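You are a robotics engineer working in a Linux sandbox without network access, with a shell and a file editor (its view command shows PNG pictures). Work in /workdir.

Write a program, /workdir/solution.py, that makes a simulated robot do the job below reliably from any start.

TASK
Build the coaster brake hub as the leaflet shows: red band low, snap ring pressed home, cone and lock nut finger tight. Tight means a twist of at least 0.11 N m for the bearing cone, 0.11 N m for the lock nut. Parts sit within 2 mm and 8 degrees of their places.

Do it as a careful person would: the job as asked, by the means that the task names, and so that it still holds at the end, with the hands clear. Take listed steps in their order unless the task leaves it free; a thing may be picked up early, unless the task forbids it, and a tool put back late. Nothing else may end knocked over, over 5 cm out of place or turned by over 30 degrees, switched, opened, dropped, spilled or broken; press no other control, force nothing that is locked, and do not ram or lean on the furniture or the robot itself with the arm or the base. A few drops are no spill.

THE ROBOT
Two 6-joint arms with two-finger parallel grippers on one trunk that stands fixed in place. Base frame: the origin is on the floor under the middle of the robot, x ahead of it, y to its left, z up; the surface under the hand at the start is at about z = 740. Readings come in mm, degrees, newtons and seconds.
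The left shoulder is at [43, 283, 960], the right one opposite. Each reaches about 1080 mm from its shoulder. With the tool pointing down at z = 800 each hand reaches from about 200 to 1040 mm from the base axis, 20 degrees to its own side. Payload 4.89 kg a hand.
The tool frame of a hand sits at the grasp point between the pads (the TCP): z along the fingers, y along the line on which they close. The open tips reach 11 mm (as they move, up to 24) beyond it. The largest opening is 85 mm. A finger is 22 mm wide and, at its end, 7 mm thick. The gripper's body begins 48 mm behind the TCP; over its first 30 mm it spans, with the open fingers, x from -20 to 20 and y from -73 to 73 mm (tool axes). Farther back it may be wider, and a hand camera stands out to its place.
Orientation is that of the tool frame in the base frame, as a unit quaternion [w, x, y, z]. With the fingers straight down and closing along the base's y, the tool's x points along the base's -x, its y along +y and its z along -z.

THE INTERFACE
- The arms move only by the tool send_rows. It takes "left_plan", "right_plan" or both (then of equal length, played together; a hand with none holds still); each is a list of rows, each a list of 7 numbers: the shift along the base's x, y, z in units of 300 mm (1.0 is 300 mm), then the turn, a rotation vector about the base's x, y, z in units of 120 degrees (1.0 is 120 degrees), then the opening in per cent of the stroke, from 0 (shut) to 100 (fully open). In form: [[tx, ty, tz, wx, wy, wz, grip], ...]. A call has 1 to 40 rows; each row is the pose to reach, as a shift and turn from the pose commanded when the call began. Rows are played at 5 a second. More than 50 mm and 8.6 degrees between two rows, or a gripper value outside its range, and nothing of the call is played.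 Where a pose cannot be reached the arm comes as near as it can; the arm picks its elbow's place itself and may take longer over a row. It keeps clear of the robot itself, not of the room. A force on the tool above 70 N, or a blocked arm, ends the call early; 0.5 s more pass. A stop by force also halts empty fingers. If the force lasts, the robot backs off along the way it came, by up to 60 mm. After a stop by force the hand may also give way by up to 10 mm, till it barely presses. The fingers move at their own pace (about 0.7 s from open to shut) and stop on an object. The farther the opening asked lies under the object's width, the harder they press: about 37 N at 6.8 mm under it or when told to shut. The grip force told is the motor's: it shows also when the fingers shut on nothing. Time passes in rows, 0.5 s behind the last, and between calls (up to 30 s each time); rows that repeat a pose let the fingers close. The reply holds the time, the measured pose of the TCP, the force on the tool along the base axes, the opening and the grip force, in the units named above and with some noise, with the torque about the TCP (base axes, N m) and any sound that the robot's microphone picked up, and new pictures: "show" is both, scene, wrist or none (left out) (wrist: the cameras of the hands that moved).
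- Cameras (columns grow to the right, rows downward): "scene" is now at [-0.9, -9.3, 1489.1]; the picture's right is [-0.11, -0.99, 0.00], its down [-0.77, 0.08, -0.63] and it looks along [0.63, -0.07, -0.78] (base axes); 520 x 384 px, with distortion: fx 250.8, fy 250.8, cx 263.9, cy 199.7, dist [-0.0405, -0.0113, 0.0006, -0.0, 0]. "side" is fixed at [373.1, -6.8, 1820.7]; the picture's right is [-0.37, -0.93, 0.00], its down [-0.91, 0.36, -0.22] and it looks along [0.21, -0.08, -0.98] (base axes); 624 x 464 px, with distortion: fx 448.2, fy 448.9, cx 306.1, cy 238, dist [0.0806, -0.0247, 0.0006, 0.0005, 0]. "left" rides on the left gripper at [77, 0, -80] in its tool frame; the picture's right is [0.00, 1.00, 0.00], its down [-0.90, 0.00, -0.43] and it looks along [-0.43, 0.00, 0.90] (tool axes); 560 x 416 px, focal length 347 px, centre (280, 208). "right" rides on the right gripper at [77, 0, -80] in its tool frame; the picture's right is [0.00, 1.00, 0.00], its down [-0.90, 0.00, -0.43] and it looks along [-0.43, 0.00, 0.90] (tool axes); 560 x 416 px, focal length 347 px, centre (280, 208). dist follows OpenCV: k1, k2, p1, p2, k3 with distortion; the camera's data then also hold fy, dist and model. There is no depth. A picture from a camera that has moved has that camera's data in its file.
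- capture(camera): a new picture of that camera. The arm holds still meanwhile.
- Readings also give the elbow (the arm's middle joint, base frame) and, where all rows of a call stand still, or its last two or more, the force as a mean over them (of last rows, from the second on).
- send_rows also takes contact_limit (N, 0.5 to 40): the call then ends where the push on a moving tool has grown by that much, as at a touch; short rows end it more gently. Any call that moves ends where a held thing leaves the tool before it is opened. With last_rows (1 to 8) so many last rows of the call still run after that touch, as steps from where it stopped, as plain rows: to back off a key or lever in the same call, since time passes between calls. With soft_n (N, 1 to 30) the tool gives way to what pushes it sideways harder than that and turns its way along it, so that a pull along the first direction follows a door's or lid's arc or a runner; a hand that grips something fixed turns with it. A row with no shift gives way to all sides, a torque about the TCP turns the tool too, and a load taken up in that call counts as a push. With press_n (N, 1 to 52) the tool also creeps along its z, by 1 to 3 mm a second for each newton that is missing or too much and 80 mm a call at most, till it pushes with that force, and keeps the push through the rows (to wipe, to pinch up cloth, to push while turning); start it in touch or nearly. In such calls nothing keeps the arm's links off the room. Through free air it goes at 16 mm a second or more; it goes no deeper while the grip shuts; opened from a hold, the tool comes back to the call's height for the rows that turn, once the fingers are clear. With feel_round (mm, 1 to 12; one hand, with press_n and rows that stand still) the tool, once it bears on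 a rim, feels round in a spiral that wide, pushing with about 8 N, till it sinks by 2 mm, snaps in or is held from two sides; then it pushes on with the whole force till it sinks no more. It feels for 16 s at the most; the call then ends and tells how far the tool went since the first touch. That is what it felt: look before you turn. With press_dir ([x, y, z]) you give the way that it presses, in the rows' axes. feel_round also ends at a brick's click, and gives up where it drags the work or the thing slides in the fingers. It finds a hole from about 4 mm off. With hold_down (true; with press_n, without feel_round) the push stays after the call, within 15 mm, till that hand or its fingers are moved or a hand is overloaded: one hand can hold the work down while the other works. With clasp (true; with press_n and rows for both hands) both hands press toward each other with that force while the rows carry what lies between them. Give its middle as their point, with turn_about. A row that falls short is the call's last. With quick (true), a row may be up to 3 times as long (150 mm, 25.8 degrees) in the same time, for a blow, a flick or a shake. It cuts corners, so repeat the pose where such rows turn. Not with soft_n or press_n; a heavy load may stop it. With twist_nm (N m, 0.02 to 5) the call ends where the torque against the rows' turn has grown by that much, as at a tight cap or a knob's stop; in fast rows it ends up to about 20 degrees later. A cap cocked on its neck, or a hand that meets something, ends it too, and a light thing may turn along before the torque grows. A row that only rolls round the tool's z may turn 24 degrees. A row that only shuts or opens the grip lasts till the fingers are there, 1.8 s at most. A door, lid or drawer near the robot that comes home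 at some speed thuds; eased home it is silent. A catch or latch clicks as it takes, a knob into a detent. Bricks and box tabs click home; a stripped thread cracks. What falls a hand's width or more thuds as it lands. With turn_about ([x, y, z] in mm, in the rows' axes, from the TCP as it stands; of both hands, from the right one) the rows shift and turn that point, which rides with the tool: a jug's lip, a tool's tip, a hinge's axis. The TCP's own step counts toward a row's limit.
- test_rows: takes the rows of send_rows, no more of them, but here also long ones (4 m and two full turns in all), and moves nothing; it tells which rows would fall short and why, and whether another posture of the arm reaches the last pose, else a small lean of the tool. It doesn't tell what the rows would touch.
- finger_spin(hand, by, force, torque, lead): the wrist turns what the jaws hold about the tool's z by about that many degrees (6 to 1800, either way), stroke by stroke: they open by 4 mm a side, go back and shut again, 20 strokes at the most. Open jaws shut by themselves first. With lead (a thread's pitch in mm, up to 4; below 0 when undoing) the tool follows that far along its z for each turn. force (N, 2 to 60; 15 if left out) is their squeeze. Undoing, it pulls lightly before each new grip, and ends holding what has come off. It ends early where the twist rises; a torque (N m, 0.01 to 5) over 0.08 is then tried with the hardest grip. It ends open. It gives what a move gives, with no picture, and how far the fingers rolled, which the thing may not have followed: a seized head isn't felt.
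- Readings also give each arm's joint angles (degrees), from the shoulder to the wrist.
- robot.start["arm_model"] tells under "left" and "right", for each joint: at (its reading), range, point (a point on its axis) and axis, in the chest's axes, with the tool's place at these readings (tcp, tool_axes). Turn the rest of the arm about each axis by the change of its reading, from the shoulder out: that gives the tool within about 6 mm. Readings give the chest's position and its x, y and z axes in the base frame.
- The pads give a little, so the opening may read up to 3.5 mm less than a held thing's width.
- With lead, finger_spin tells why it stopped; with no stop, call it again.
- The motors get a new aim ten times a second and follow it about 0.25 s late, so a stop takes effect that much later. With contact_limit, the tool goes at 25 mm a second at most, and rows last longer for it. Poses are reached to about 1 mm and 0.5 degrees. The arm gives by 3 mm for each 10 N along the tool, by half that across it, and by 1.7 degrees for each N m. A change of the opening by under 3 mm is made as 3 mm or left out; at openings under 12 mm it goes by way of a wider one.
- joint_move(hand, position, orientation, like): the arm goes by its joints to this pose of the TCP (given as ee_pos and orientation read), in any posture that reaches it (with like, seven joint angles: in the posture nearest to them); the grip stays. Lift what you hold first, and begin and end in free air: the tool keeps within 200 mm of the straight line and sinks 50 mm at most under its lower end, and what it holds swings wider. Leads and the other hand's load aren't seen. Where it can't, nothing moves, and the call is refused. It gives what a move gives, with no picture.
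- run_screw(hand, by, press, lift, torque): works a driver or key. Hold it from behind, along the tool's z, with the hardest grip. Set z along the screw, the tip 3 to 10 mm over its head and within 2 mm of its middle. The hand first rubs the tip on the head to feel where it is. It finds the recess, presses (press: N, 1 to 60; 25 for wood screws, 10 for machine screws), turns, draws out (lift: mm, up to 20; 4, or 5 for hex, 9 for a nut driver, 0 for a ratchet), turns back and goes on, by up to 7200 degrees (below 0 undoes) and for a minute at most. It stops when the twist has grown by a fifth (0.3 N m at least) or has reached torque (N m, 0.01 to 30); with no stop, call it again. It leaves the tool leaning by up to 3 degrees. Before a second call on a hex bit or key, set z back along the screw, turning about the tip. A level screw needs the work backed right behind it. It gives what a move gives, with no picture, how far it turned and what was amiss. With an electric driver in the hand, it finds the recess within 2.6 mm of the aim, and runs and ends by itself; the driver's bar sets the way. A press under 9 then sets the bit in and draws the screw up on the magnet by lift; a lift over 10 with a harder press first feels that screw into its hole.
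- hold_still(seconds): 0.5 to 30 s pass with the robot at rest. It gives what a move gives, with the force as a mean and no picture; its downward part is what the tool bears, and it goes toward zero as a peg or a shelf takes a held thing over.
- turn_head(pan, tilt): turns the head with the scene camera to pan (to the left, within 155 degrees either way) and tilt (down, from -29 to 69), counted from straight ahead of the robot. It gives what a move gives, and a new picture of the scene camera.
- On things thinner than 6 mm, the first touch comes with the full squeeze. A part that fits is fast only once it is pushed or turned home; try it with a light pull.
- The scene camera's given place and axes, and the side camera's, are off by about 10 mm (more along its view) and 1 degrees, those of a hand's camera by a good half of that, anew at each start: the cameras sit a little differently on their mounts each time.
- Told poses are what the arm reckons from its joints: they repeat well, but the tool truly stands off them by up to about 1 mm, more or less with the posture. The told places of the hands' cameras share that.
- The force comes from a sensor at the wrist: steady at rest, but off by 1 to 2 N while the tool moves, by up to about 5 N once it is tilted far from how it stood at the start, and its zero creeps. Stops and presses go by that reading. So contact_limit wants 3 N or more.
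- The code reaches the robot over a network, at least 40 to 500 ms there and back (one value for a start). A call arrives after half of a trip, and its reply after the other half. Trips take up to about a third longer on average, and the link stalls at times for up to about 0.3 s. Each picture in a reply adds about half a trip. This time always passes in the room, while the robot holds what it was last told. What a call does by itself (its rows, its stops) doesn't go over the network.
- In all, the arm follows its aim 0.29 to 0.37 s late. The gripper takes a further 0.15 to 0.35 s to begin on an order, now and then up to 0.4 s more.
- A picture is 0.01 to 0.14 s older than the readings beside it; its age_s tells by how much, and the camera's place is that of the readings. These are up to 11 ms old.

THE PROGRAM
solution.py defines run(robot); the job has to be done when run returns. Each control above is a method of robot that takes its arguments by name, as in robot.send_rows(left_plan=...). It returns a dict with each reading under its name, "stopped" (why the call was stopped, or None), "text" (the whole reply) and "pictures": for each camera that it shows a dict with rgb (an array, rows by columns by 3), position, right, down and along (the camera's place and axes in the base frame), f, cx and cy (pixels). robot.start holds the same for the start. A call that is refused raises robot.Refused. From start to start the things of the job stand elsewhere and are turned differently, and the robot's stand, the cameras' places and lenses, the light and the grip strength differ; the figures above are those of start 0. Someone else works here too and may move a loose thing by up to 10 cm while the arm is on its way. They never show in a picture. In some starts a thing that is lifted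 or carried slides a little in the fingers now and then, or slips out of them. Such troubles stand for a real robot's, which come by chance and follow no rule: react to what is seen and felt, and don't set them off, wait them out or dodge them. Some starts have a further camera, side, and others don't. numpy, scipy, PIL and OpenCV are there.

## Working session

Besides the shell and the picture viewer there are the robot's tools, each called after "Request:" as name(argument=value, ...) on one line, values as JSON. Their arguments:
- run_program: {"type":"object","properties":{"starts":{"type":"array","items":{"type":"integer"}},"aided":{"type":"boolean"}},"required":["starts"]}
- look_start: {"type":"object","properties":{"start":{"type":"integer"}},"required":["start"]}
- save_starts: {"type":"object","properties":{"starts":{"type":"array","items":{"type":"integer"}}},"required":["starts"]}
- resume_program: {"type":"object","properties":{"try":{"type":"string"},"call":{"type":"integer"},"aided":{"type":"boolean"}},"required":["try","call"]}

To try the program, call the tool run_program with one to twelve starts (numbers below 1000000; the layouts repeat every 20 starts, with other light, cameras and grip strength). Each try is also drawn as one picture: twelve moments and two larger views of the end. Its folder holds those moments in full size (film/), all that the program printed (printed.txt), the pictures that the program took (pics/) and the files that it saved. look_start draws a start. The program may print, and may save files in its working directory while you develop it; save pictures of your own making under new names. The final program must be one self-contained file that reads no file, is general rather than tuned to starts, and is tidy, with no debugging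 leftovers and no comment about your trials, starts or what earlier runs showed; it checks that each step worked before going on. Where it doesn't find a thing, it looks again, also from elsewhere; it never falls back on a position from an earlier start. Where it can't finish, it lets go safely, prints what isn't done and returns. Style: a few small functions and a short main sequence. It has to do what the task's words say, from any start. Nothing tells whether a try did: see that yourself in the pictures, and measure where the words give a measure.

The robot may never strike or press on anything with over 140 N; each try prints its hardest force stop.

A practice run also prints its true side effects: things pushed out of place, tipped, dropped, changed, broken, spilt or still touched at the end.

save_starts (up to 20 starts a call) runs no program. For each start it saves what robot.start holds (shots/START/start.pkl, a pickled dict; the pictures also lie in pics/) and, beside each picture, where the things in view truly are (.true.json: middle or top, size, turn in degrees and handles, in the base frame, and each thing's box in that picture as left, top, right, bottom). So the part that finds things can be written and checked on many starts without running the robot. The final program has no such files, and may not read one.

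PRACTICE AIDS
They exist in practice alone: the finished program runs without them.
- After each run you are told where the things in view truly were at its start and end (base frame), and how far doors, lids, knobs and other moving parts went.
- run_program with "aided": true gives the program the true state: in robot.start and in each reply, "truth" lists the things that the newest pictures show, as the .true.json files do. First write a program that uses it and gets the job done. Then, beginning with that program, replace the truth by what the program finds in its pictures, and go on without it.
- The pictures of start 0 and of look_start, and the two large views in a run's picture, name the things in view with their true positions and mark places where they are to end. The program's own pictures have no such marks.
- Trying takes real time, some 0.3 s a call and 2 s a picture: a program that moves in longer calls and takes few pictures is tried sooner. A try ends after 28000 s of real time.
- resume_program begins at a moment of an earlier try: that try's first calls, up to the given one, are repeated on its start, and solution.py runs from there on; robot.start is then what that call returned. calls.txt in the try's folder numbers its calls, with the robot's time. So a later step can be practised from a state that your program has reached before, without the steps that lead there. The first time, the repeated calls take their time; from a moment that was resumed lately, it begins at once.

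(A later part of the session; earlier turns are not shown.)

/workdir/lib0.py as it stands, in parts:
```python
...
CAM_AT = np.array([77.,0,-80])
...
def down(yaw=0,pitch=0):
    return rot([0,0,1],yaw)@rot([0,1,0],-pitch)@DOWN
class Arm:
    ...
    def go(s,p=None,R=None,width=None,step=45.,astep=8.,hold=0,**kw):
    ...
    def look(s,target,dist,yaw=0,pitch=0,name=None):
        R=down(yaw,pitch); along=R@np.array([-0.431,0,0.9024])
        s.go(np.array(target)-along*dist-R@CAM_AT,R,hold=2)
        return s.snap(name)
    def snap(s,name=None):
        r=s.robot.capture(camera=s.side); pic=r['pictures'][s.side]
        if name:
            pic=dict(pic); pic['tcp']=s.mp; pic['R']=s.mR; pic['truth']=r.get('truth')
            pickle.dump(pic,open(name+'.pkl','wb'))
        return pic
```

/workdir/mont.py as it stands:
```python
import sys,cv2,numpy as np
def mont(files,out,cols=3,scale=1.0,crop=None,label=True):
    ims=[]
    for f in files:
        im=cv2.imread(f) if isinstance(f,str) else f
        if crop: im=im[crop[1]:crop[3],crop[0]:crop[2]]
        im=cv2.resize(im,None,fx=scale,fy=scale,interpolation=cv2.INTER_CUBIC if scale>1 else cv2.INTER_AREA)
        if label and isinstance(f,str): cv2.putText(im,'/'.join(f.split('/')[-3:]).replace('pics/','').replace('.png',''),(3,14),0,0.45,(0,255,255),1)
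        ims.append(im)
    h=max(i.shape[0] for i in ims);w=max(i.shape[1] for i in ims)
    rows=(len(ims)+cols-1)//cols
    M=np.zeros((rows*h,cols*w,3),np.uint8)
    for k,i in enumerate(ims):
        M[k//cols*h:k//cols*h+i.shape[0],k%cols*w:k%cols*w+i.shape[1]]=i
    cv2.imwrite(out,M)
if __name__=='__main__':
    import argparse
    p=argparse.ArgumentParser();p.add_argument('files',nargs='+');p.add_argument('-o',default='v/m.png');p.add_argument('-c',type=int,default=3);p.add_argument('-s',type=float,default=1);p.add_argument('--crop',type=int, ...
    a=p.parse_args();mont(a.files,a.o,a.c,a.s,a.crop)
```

View /workdir/v/m.png

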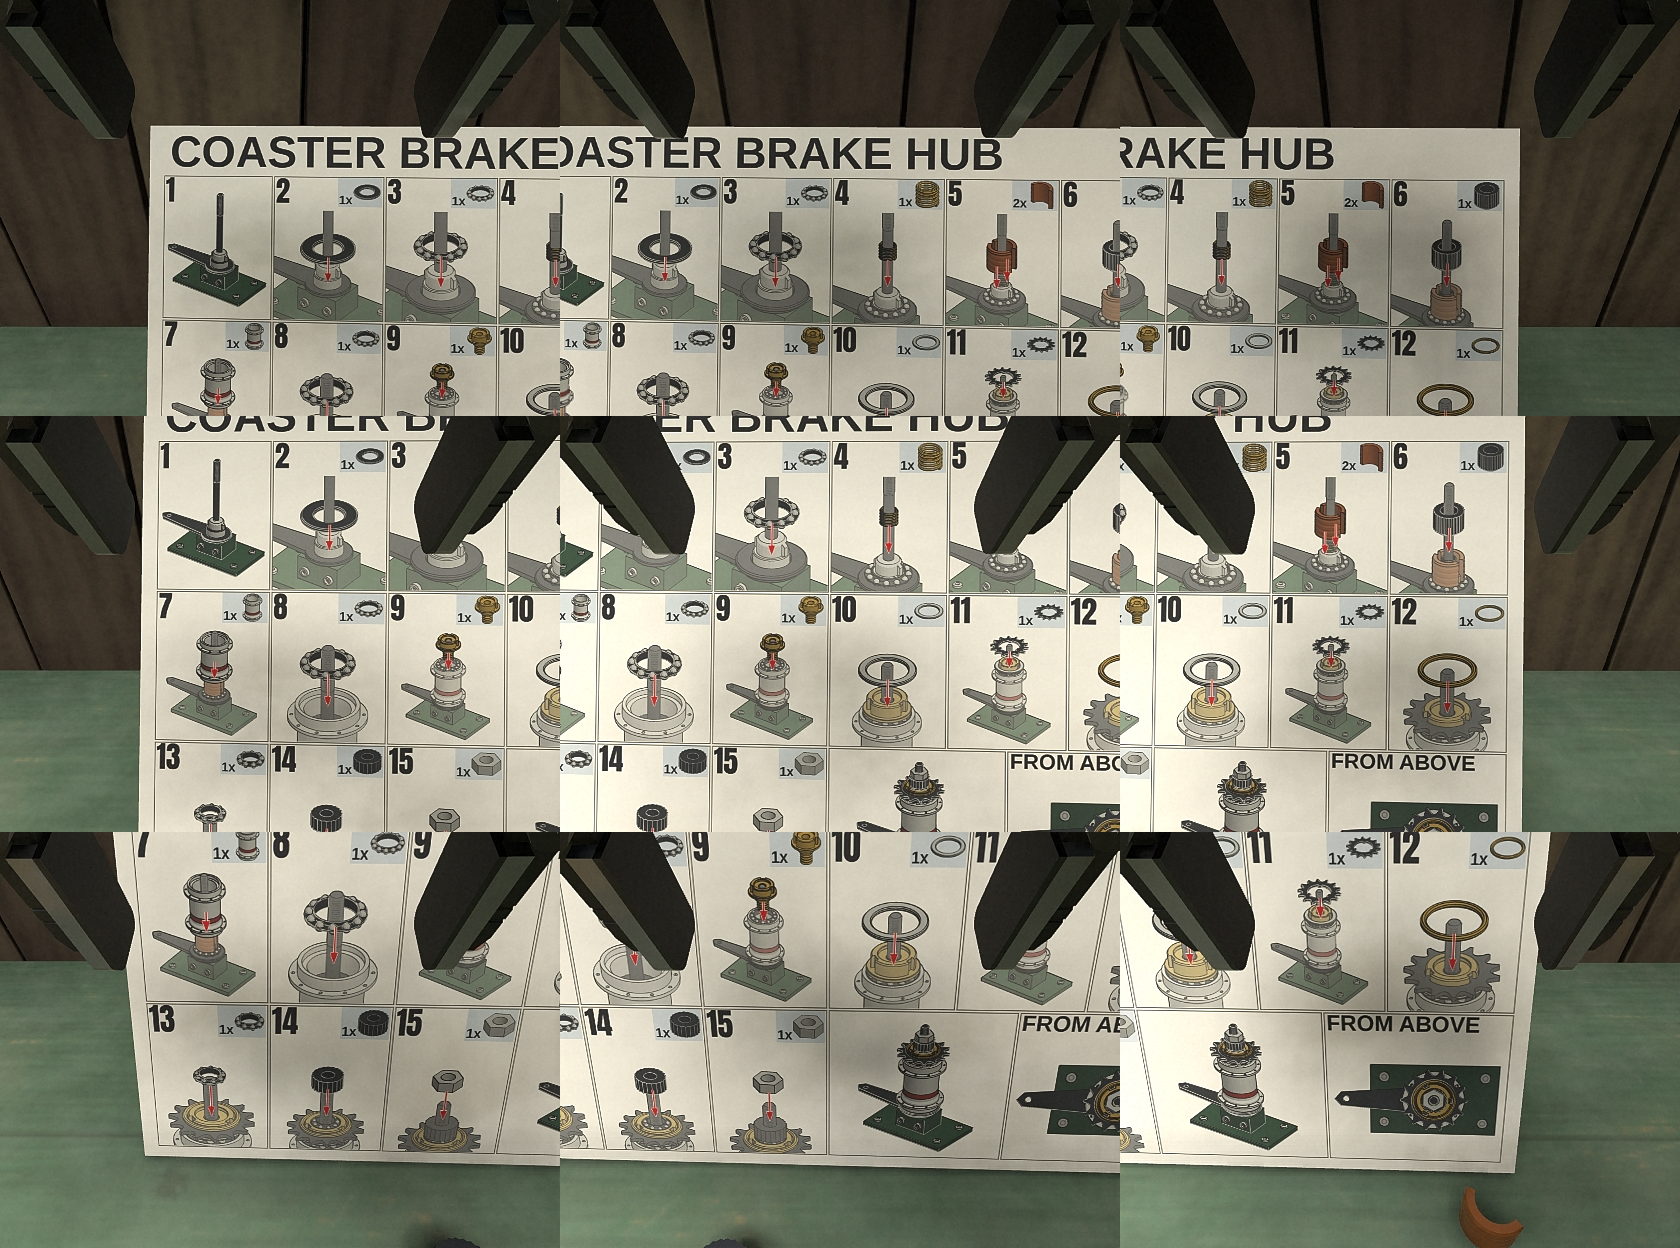

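```bash
cd /workdir; cat lib0.py > solution.py; cat >> solution.py <<'E'
def run(robot):
    a=Arm(robot,'right'); b=Arm(robot,'left')
    b.go([450,450,1100])
    a.go([600,-200,1100],down(0,35))
    k=0
    for z,x in ((935,895),(862,862),(790,835)):
        for y in (20,-125,-265):
            a.look([x,y,z+(10 if z<800 else 0)],150,0,40 if z>800 else 35,name=f'leaf{k}'); k+=1
    a.go([650,-200,1050],down(0,0))
    F=np.array([545,-150,800])
    for i,(yaw,pitch,d) in enumerate([(0,0,300),(0,-20,290),(60,10,260),(-60,10,260),(0,30,200),(90,35,200),(-90,35,200)]):
        a.go(R=down(yaw,0),p=[a.p[0],a.p[1],1020])
        R=down(yaw,pitch); along=R@np.array([-0.431,0,0.9024])
        p=F-along*d-R@CAM_AT
        print(p)
        if p[2]<960:
            p=F+[0,0,0]-along*(d+70)-R@CAM_AT
            print('->',p)
        a.go([p[0],p[1],1020],R)
        a.go([p[0],p[1],max(p[2],960)],R,hold=2); a.snap(f'fix{i}')
E
```

```text
(no output)
```

Request:
run_program(starts=[0], aided=true)

```text
start 0: the program ran to its end; ended at 79 s after 49 calls; force stops 0; side effects: none; picture: runs/004_start0/film.png
truly, at the start (base frame, mm): large dust cover middle [503.0, 60.0, 764.0], turned -88.0 degrees; large ball ring middle [499.0, 150.0, 765.0], turned -88.0 degrees; clutch spring middle [462.0, -23.0, 747.0], turned 69.0 degrees; brake shoe middle [674.0, -195.0, 753.0], turned 10.0 degrees; brake shoe middle [780.0, -304.0, 753.0], turned 52.0 degrees; clutch cone middle [755.0, -73.0, 752.0], turned -117.0 degrees; hub shell middle [734.0, -491.0, 775.0], turned -154.0 degrees; large ball ring middle [669.0, 151.0, 765.0], turned -88.0 degrees; driver middle [596.0, -217.0, 760.0], turned -105.0 degrees; small dust cover middle [586.0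, 238.0, 763.0], turned -88.0 degrees; hub sprocket middle [598.0, 63.0, 765.0], turned -88.0 degrees; small ball ring middle [589.0, 153.0, 764.0], turned -88.0 degrees; snap ring middle [496.0, 235.0, 764.0], turned -88.0 degrees; bearing cone middle [745.0, -369.0, 745.0], turned -168.0 degrees; lock nut middle [495.0, -512.0, 762.0], turned -83.0 degrees; ring board middle [582.0, 150.0, 753.0], turned -88.0 degrees
truly, at the end (base frame, mm): large dust cover middle [503.0, 60.0, 764.0], turned -88.0 degrees; large ball ring middle [499.0, 150.0, 765.0], turned -88.0 degrees; clutch spring middle [462.0, -23.0, 747.0], turned 69.0 degrees; brake shoe middle [674.0, -195.0, 753.0], turned 10.0 degrees; brake shoe middle [780.0, -304.0, 753.0], turned 52.0 degrees; clutch cone middle [755.0, -73.0, 752.0], turned -117.0 degrees; hub shell middle [734.0, -491.0, 775.0], turned -154.0 degrees; large ball ring middle [669.0, 151.0, 765.0], turned -88.0 degrees; driver middle [596.0, -217.0, 760.0], turned -105.0 degrees; small dust cover middle [586.0, 238.0, 763.0], turned -88.0 degrees; hub sprocket middle [598.0, 63.0, 765.0], turned -88.0 degrees; small ball ring middle [589.0, 153.0, 764.0], turned -88.0 degrees; snap ring middle [496.0, 235.0, 764.0], turned -88.0 degrees; bearing cone middle [745.0, -369.0, 745.0], turned -168.0 degrees; lock nut middle [495.0, -512.0, 762.0], turned -83.0 degrees; ring board middle [582.0, 150.0, 753.0], turned -88.0 degrees
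[ 492.7  -150.    990.72]
[ 562.04784309 -150.          987.1519371 ]
[ 514.31123218 -203.15450509  946.18680889]
-> [ 493.97090318 -238.38498836 1003.15617951]
[514.31123218 -96.84549491 946.18680889]
-> [ 493.97090318  -61.61501164 1003.15617951]
[ 486.79256629 -150.          882.41823257]
-> [ 429.08057985 -150.          922.03832528]
[ 545.         -215.16915913  877.0314942 ]
-> [ 545.         -276.11465264  911.47088944]
[545.         -84.83084087 877.0314942 ]
-> [545.         -23.88534736 911.47088944]
```

```bash
cd /workdir; cat > pk.py <<'E'
import pickle,cv2,numpy as np
from mont import mont
def load(f): return pickle.load(open(f,'rb'))
def bgr(p,flip=True):
    im=p['rgb'][...,::-1]
    return (im[::-1,::-1] if flip else im).copy()
E
python3 -c "
from pk import *
ims=[bgr(load(f'runs/004_start0/leaf{k}.pkl'))[130:400,:] for k in range(9)]
mont(ims,'v/m.png',3,1.1)
ims=[bgr(load(f'runs/004_start0/fix{k}.pkl')) for k in range(7)]
mont(ims[:6],'v/m2.png',3)
"
```

```text
(no output)
```

View /workdir/v/m.png

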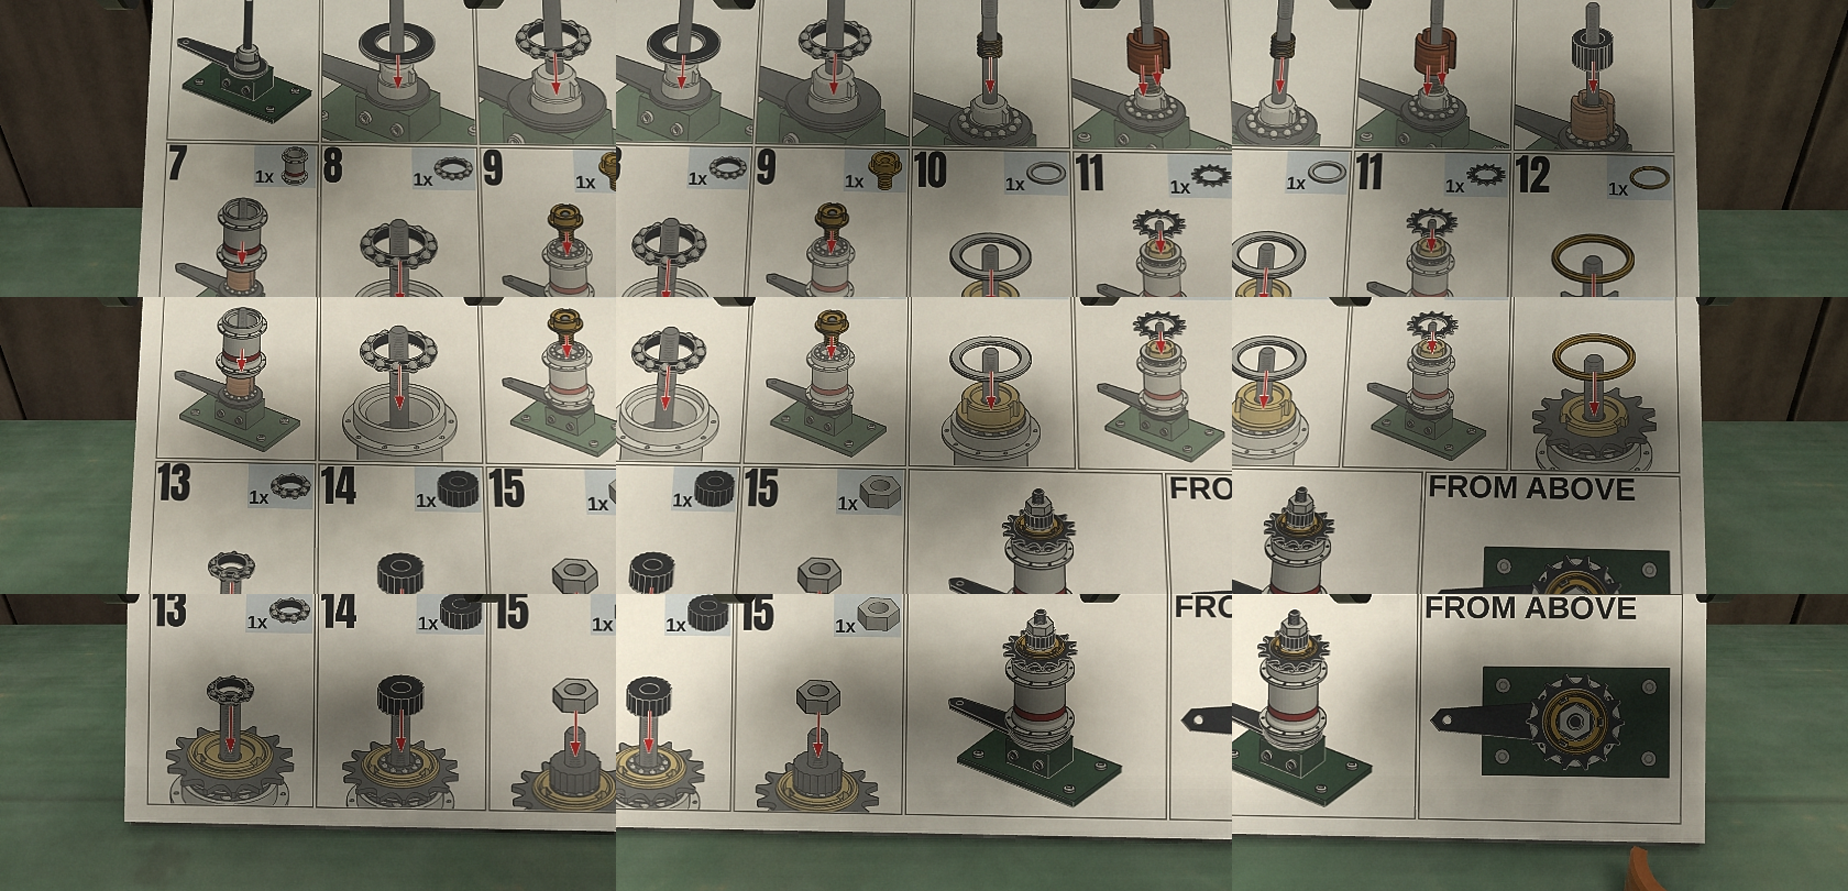

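View /workdir/v/m2.png

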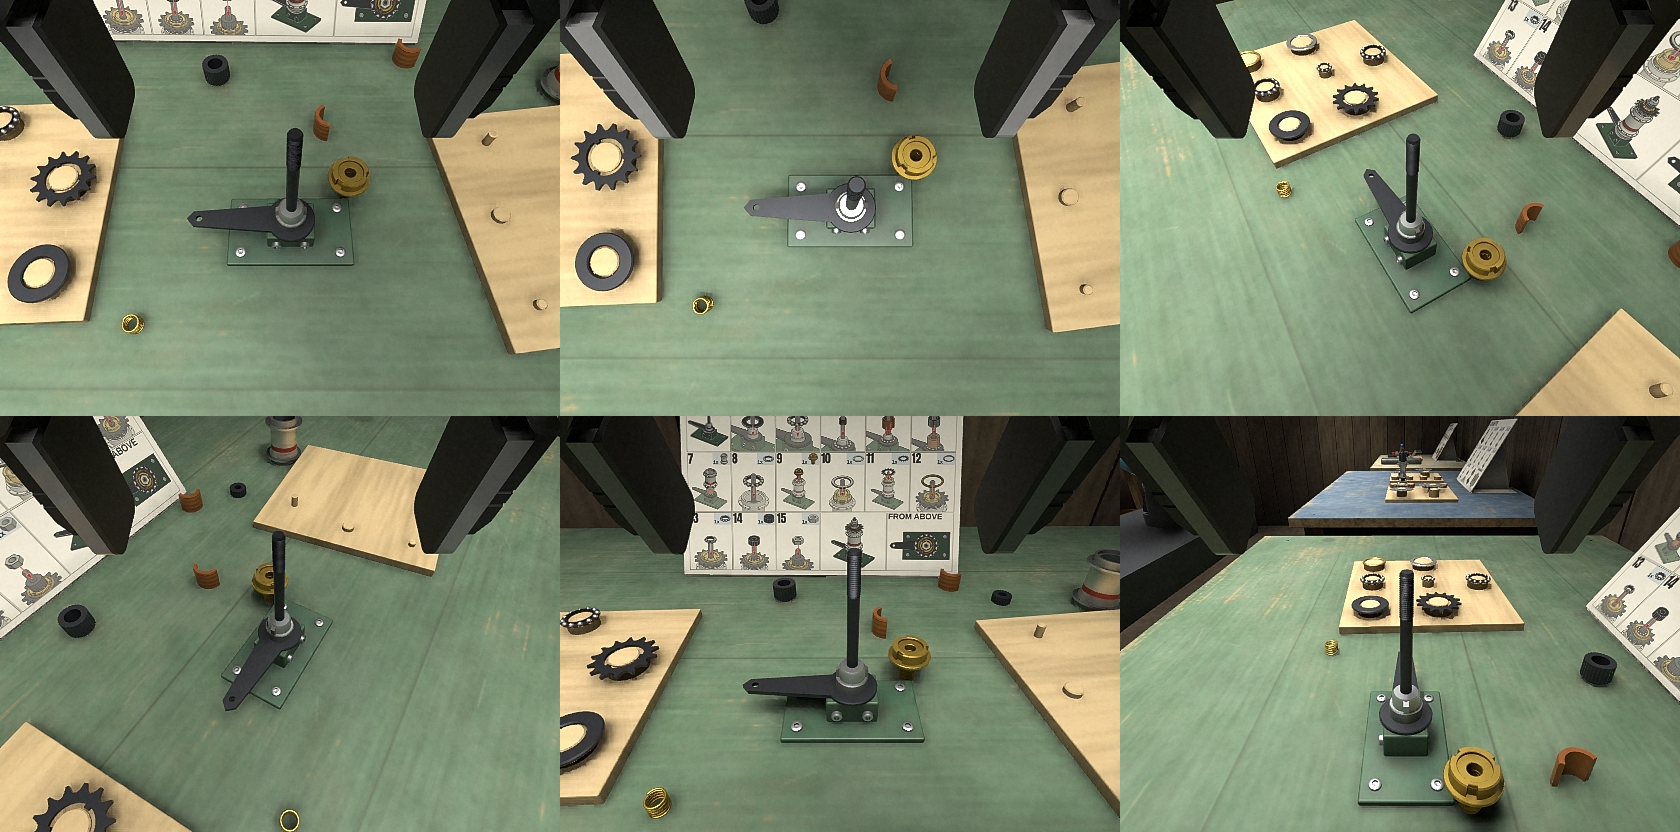

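```bash
cd /workdir; cat lib0.py > solution.py; cat >> solution.py <<'E'
def run(robot):
    a=Arm(robot,'right'); b=Arm(robot,'left')
    b.go([450,500,1100])
    def view(a,name,t,d,yaw,pitch,safe=True):
        R=down(yaw,pitch); along=R@np.array([-0.431,0,0.9024]); p=np.array(t)-along*d-R@CAM_AT
        if safe:
            a.go([a.p[0],a.p[1],970]); a.go([p[0],p[1],970],R)
        a.go(p,R,hold=2); a.snap(name); print(name,np.round(p),np.round(a.mp-p,1),a.joints)
    F=np.array([551,-152.,0])
    view(a,'f0',F+[0,0,880],140,0,60)
    view(a,'f1',F+[0,0,790],140,0,55,False)
    view(a,'f2',F+[0,0,785],140,0,25,False)
    view(a,'f3',F+[0,0,880],140,70,60)
    view(a,'f4',F+[0,0,790],140,70,55,False)
    view(a,'f5',F+[0,0,900],135,0,-25.5)
    for n,t,yaw in (('spring',[462,-23,747],20),('shoe',[780,-304,753],40),('cl',[755,-73,752],0),('shell',[734,-491,775],-20),('driver',[596,-217,760],60),('bc',[745,-369,745],0),('nut',[495,-512,762],0)):
        view(a,n+'0',t,145,yaw,-25.5)
        view(a,n+'1',t,130 if n!='shell' else 150,yaw,38,False)
    a.go([a.p[0],a.p[1],1000]); a.go([450,-400,1050],down())
    for n,t in (('ldc',[503,60,764]),('lbr',[499,150,765]),('snap',[496,235,764]),('sdc',[586,238,763]),('sbr',[589,153,764]),('spr',[598,63,765])):
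        view(b,n+'0',t,140,0,-25.5,n=='ldc')
        view(b,n+'1',t,120,0,38,False)
E
```

```text
(no output)
```

Request:
run_program(starts=[0])

```text
start 0: the program ran to its end; ended at 149 s after 89 calls; force stops 1, the hardest at 81 N; side effects: none; picture: runs/005_start0/film.png
truly, at the start (base frame, mm): large dust cover middle [503.0, 60.0, 764.0], turned -88.0 degrees; large ball ring middle [499.0, 150.0, 765.0], turned -88.0 degrees; clutch spring middle [462.0, -23.0, 747.0], turned 69.0 degrees; brake shoe middle [674.0, -195.0, 753.0], turned 10.0 degrees; brake shoe middle [780.0, -304.0, 753.0], turned 52.0 degrees; clutch cone middle [755.0, -73.0, 752.0], turned -117.0 degrees; hub shell middle [734.0, -491.0, 775.0], turned -154.0 degrees; large ball ring middle [669.0, 151.0, 765.0], turned -88.0 degrees; driver middle [596.0, -217.0, 760.0], turned -105.0 degrees; small dust cover middle [586.0, 238.0, 763.0], turned -88.0 degrees; hub sprocket middle [598.0, 63.0, 765.0], turned -88.0 degrees; small ball ring middle [589.0, 153.0, 764.0], turned -88.0 degrees; snap ring middle [496.0, 235.0, 764.0], turned -88.0 degrees; bearing cone middle [745.0, -369.0, 745.0], turned -168.0 degrees; lock nut middle [495.0, -512.0, 762.0], turned -83.0 degrees; ring board middle [582.0, 150.0, 753.0], turned -88.0 degrees
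truly, at the end (base frame, mm): large dust cover middle [503.0, 60.0, 764.0], turned -88.0 degrees; large ball ring middle [499.0, 150.0, 765.0], turned -88.0 degrees; clutch spring middle [462.0, -23.0, 747.0], turned 69.0 degrees; brake shoe middle [674.0, -195.0, 753.0], turned 10.0 degrees; brake shoe middle [780.0, -304.0, 753.0], turned 52.0 degrees; clutch cone middle [755.0, -73.0, 752.0], turned -117.0 degrees; hub shell middle [734.0, -491.0, 775.0], turned -154.0 degrees; large ball ring middle [669.0, 151.0, 765.0], turned -88.0 degrees; driver middle [596.0, -217.0, 760.0], turned -105.0 degrees; small dust cover middle [586.0, 238.0, 763.0], turned -88.0 degrees; hub sprocket middle [598.0, 63.0, 765.0], turned -88.0 degrees; small ball ring middle [589.0, 153.0, 764.0], turned -88.0 degrees; snap ring middle [496.0, 235.0, 764.0], turned -88.0 degrees; bearing cone middle [745.0, -369.0, 745.0], turned -168.0 degrees; lock nut middle [495.0, -512.0, 762.0], turned -83.0 degrees; ring board middle [582.0, 150.0, 753.0], turned -88.0 degrees
 -0. ] [11.8, 30.2, 0.0, 80.2, 85.3, 85.1, 10.7]
spring0 [495. -11. 787.] [-0.7 -0.3 -0.5] [28.7, 40.6, 0.0, 86.3, 101.7, 86.3, 7.9]
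spring1 [456. -25. 789.] [-0.1 -0.4 -0.4] [35.1, 36.0, 0.0, 132.6, 205.6, 99.3, 12.0]
shoe0 [ 807. -282.  793.] [-0.2  0.2 -0.3] [4.9, 61.2, 0.0, 46.2, 86.4, 104.4, -32.5]
shoe1 [ 775. -308.  795.] [-0.4 -0.3 -0.1] [-11.4, 42.4, 0.0, 105.4, 173.8, 61.3, -44.4]
cl0 [790. -73. 792.] [ -2.2 -19.4  -0.5] [13.0, 65.7, 0.0, 36.5, 82.4, 84.9, 8.8]
STOP stopped in row 10 (right hand): the arm was blocked; the commanded pose is now the measured one
cl1 [749. -73. 794.] [  6.7 -19.1  13.9] [18.6, 46.8, 0.0, 97.6, 182.7, 100.6, 11.4]
shell0 [ 767. -503.  815.] [ 0.  -0.4 -1.1] [-18.0, 54.1, 0.0, 55.9, 84.5, 88.9, 1.7]
shell1 [ 711. -483.  826.] [ 0.6 -0.4 -0.9] [-16.6, 35.1, 0.0, 119.1, 191.9, 91.8, 2.7]
driver0 [ 613. -187.  800.] [ 0.2 -0.2 -1. ] [16.9, 39.4, 0.0, 88.2, 108.1, 107.3, -40.3]
STOP stopped in row 5 (right hand): the force on the tool passed its limit at 81 N (the readings are from after the stop); the commanded pose is now the measured one
driver1 [ 593. -223.  802.] [22.8 32.2 -0.2] [10.3, 30.7, 0.0, 104.8, 134.7, 91.6, -41.1]
bc0 [ 780. -369.  785.] [0.2 2.2 0. ] [-5.7, 56.8, 0.0, 55.1, 87.8, 92.2, -7.5]
bc1 [ 739. -369.  787.] [0.4 2.9 0.4] [-8.9, 42.1, 0.0, 115.7, 196.7, 84.2, -9.2]
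nut0 [ 530. -512.  802.] [0.  1.9 0.2] [-22.6, 26.9, 0.0, 108.3, 112.5, 98.7, -23.0]
nut1 [ 489. -512.  804.] [-0.1  2.4  0.5] [-45.6, 28.6, 0.0, 156.3, 214.5, 63.0, -40.5]
ldc0 [538.  60. 799.] [ 0.4  0.4 -0.2] [20.4, 38.7, 0.0, 87.9, 102.5, 81.4, 18.5]
ldc1 [506.  60. 802.] [ 0.2  0.2 -0.2] [33.7, 34.4, 0.0, 127.3, 194.6, 109.8, 27.6]
lbr0 [534. 150. 800.] [ 0.4 -0.1 -0. ] [12.9, 33.6, 0.0, 96.6, 105.2, 84.4, 11.5]
lbr1 [502. 150. 803.] [ 0.4 -0.5  0.1] [22.9, 31.8, 0.0, 137.9, 205.4, 103.6, 18.5]
snap0 [531. 235. 799.] [ 0.9 -0.3  0.3] [5.0, 30.1, 0.0, 102.8, 107.5, 87.9, 4.5]
snap1 [499. 235. 802.] [ 0.5  0.  -0.2] [9.5, 31.1, 0.0, 146.2, 214.8, 95.7, 7.5]
sdc0 [621. 238. 798.] [0.7 0.1 0.3] [4.0, 39.3, 0.0, 86.6, 100.4, 88.1, 3.5]
sdc1 [589. 238. 801.] [ 0.3 -0.4 -0.1] [7.2, 33.8, 0.0, 133.8, 205.3, 94.5, 5.6]
sbr0 [624. 153. 799.] [ 0.9 -0.3 -0.1] [11.0, 42.7, 0.0, 80.2, 97.8, 85.2, 9.9]
sbr1 [592. 153. 802.] [ 0.6 -0.1  0. ] [18.1, 35.4, 0.0, 126.7, 198.4, 100.9, 14.4]
spr0 [633.  63. 800.] [ 0.2  0.2 -0. ] [17.6, 48.1, 0.0, 70.0, 93.7, 82.3, 15.8]
spr1 [601.  63. 803.] [ 0.3 -0.1  0.1] [27.6, 38.6, 0.0, 116.5, 189.8, 106.5, 22.2]
```

```bash
cd /workdir; python3 -c "
from pk import *
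import glob
d=sorted(glob.glob('runs/*'))[-1]
ims=[bgr(load(f'{d}/f{k}.pkl'))[:,140:420] for k in range(6)]
mont(ims,'v/m.png',3,2)
ims=[bgr(load(f'{d}/{n}{k}.pkl'))[108:308,180:380] for n in ('spring','shoe','cl','shell','driver','bc','nut','ldc','lbr','snap','sdc','sbr','spr') for k in range(2)]
mont(ims[:12],'v/m2.png',4,2.4)
mont(ims[12:],'v/m3.png',5,2)
"
```

```text
(no output)
```

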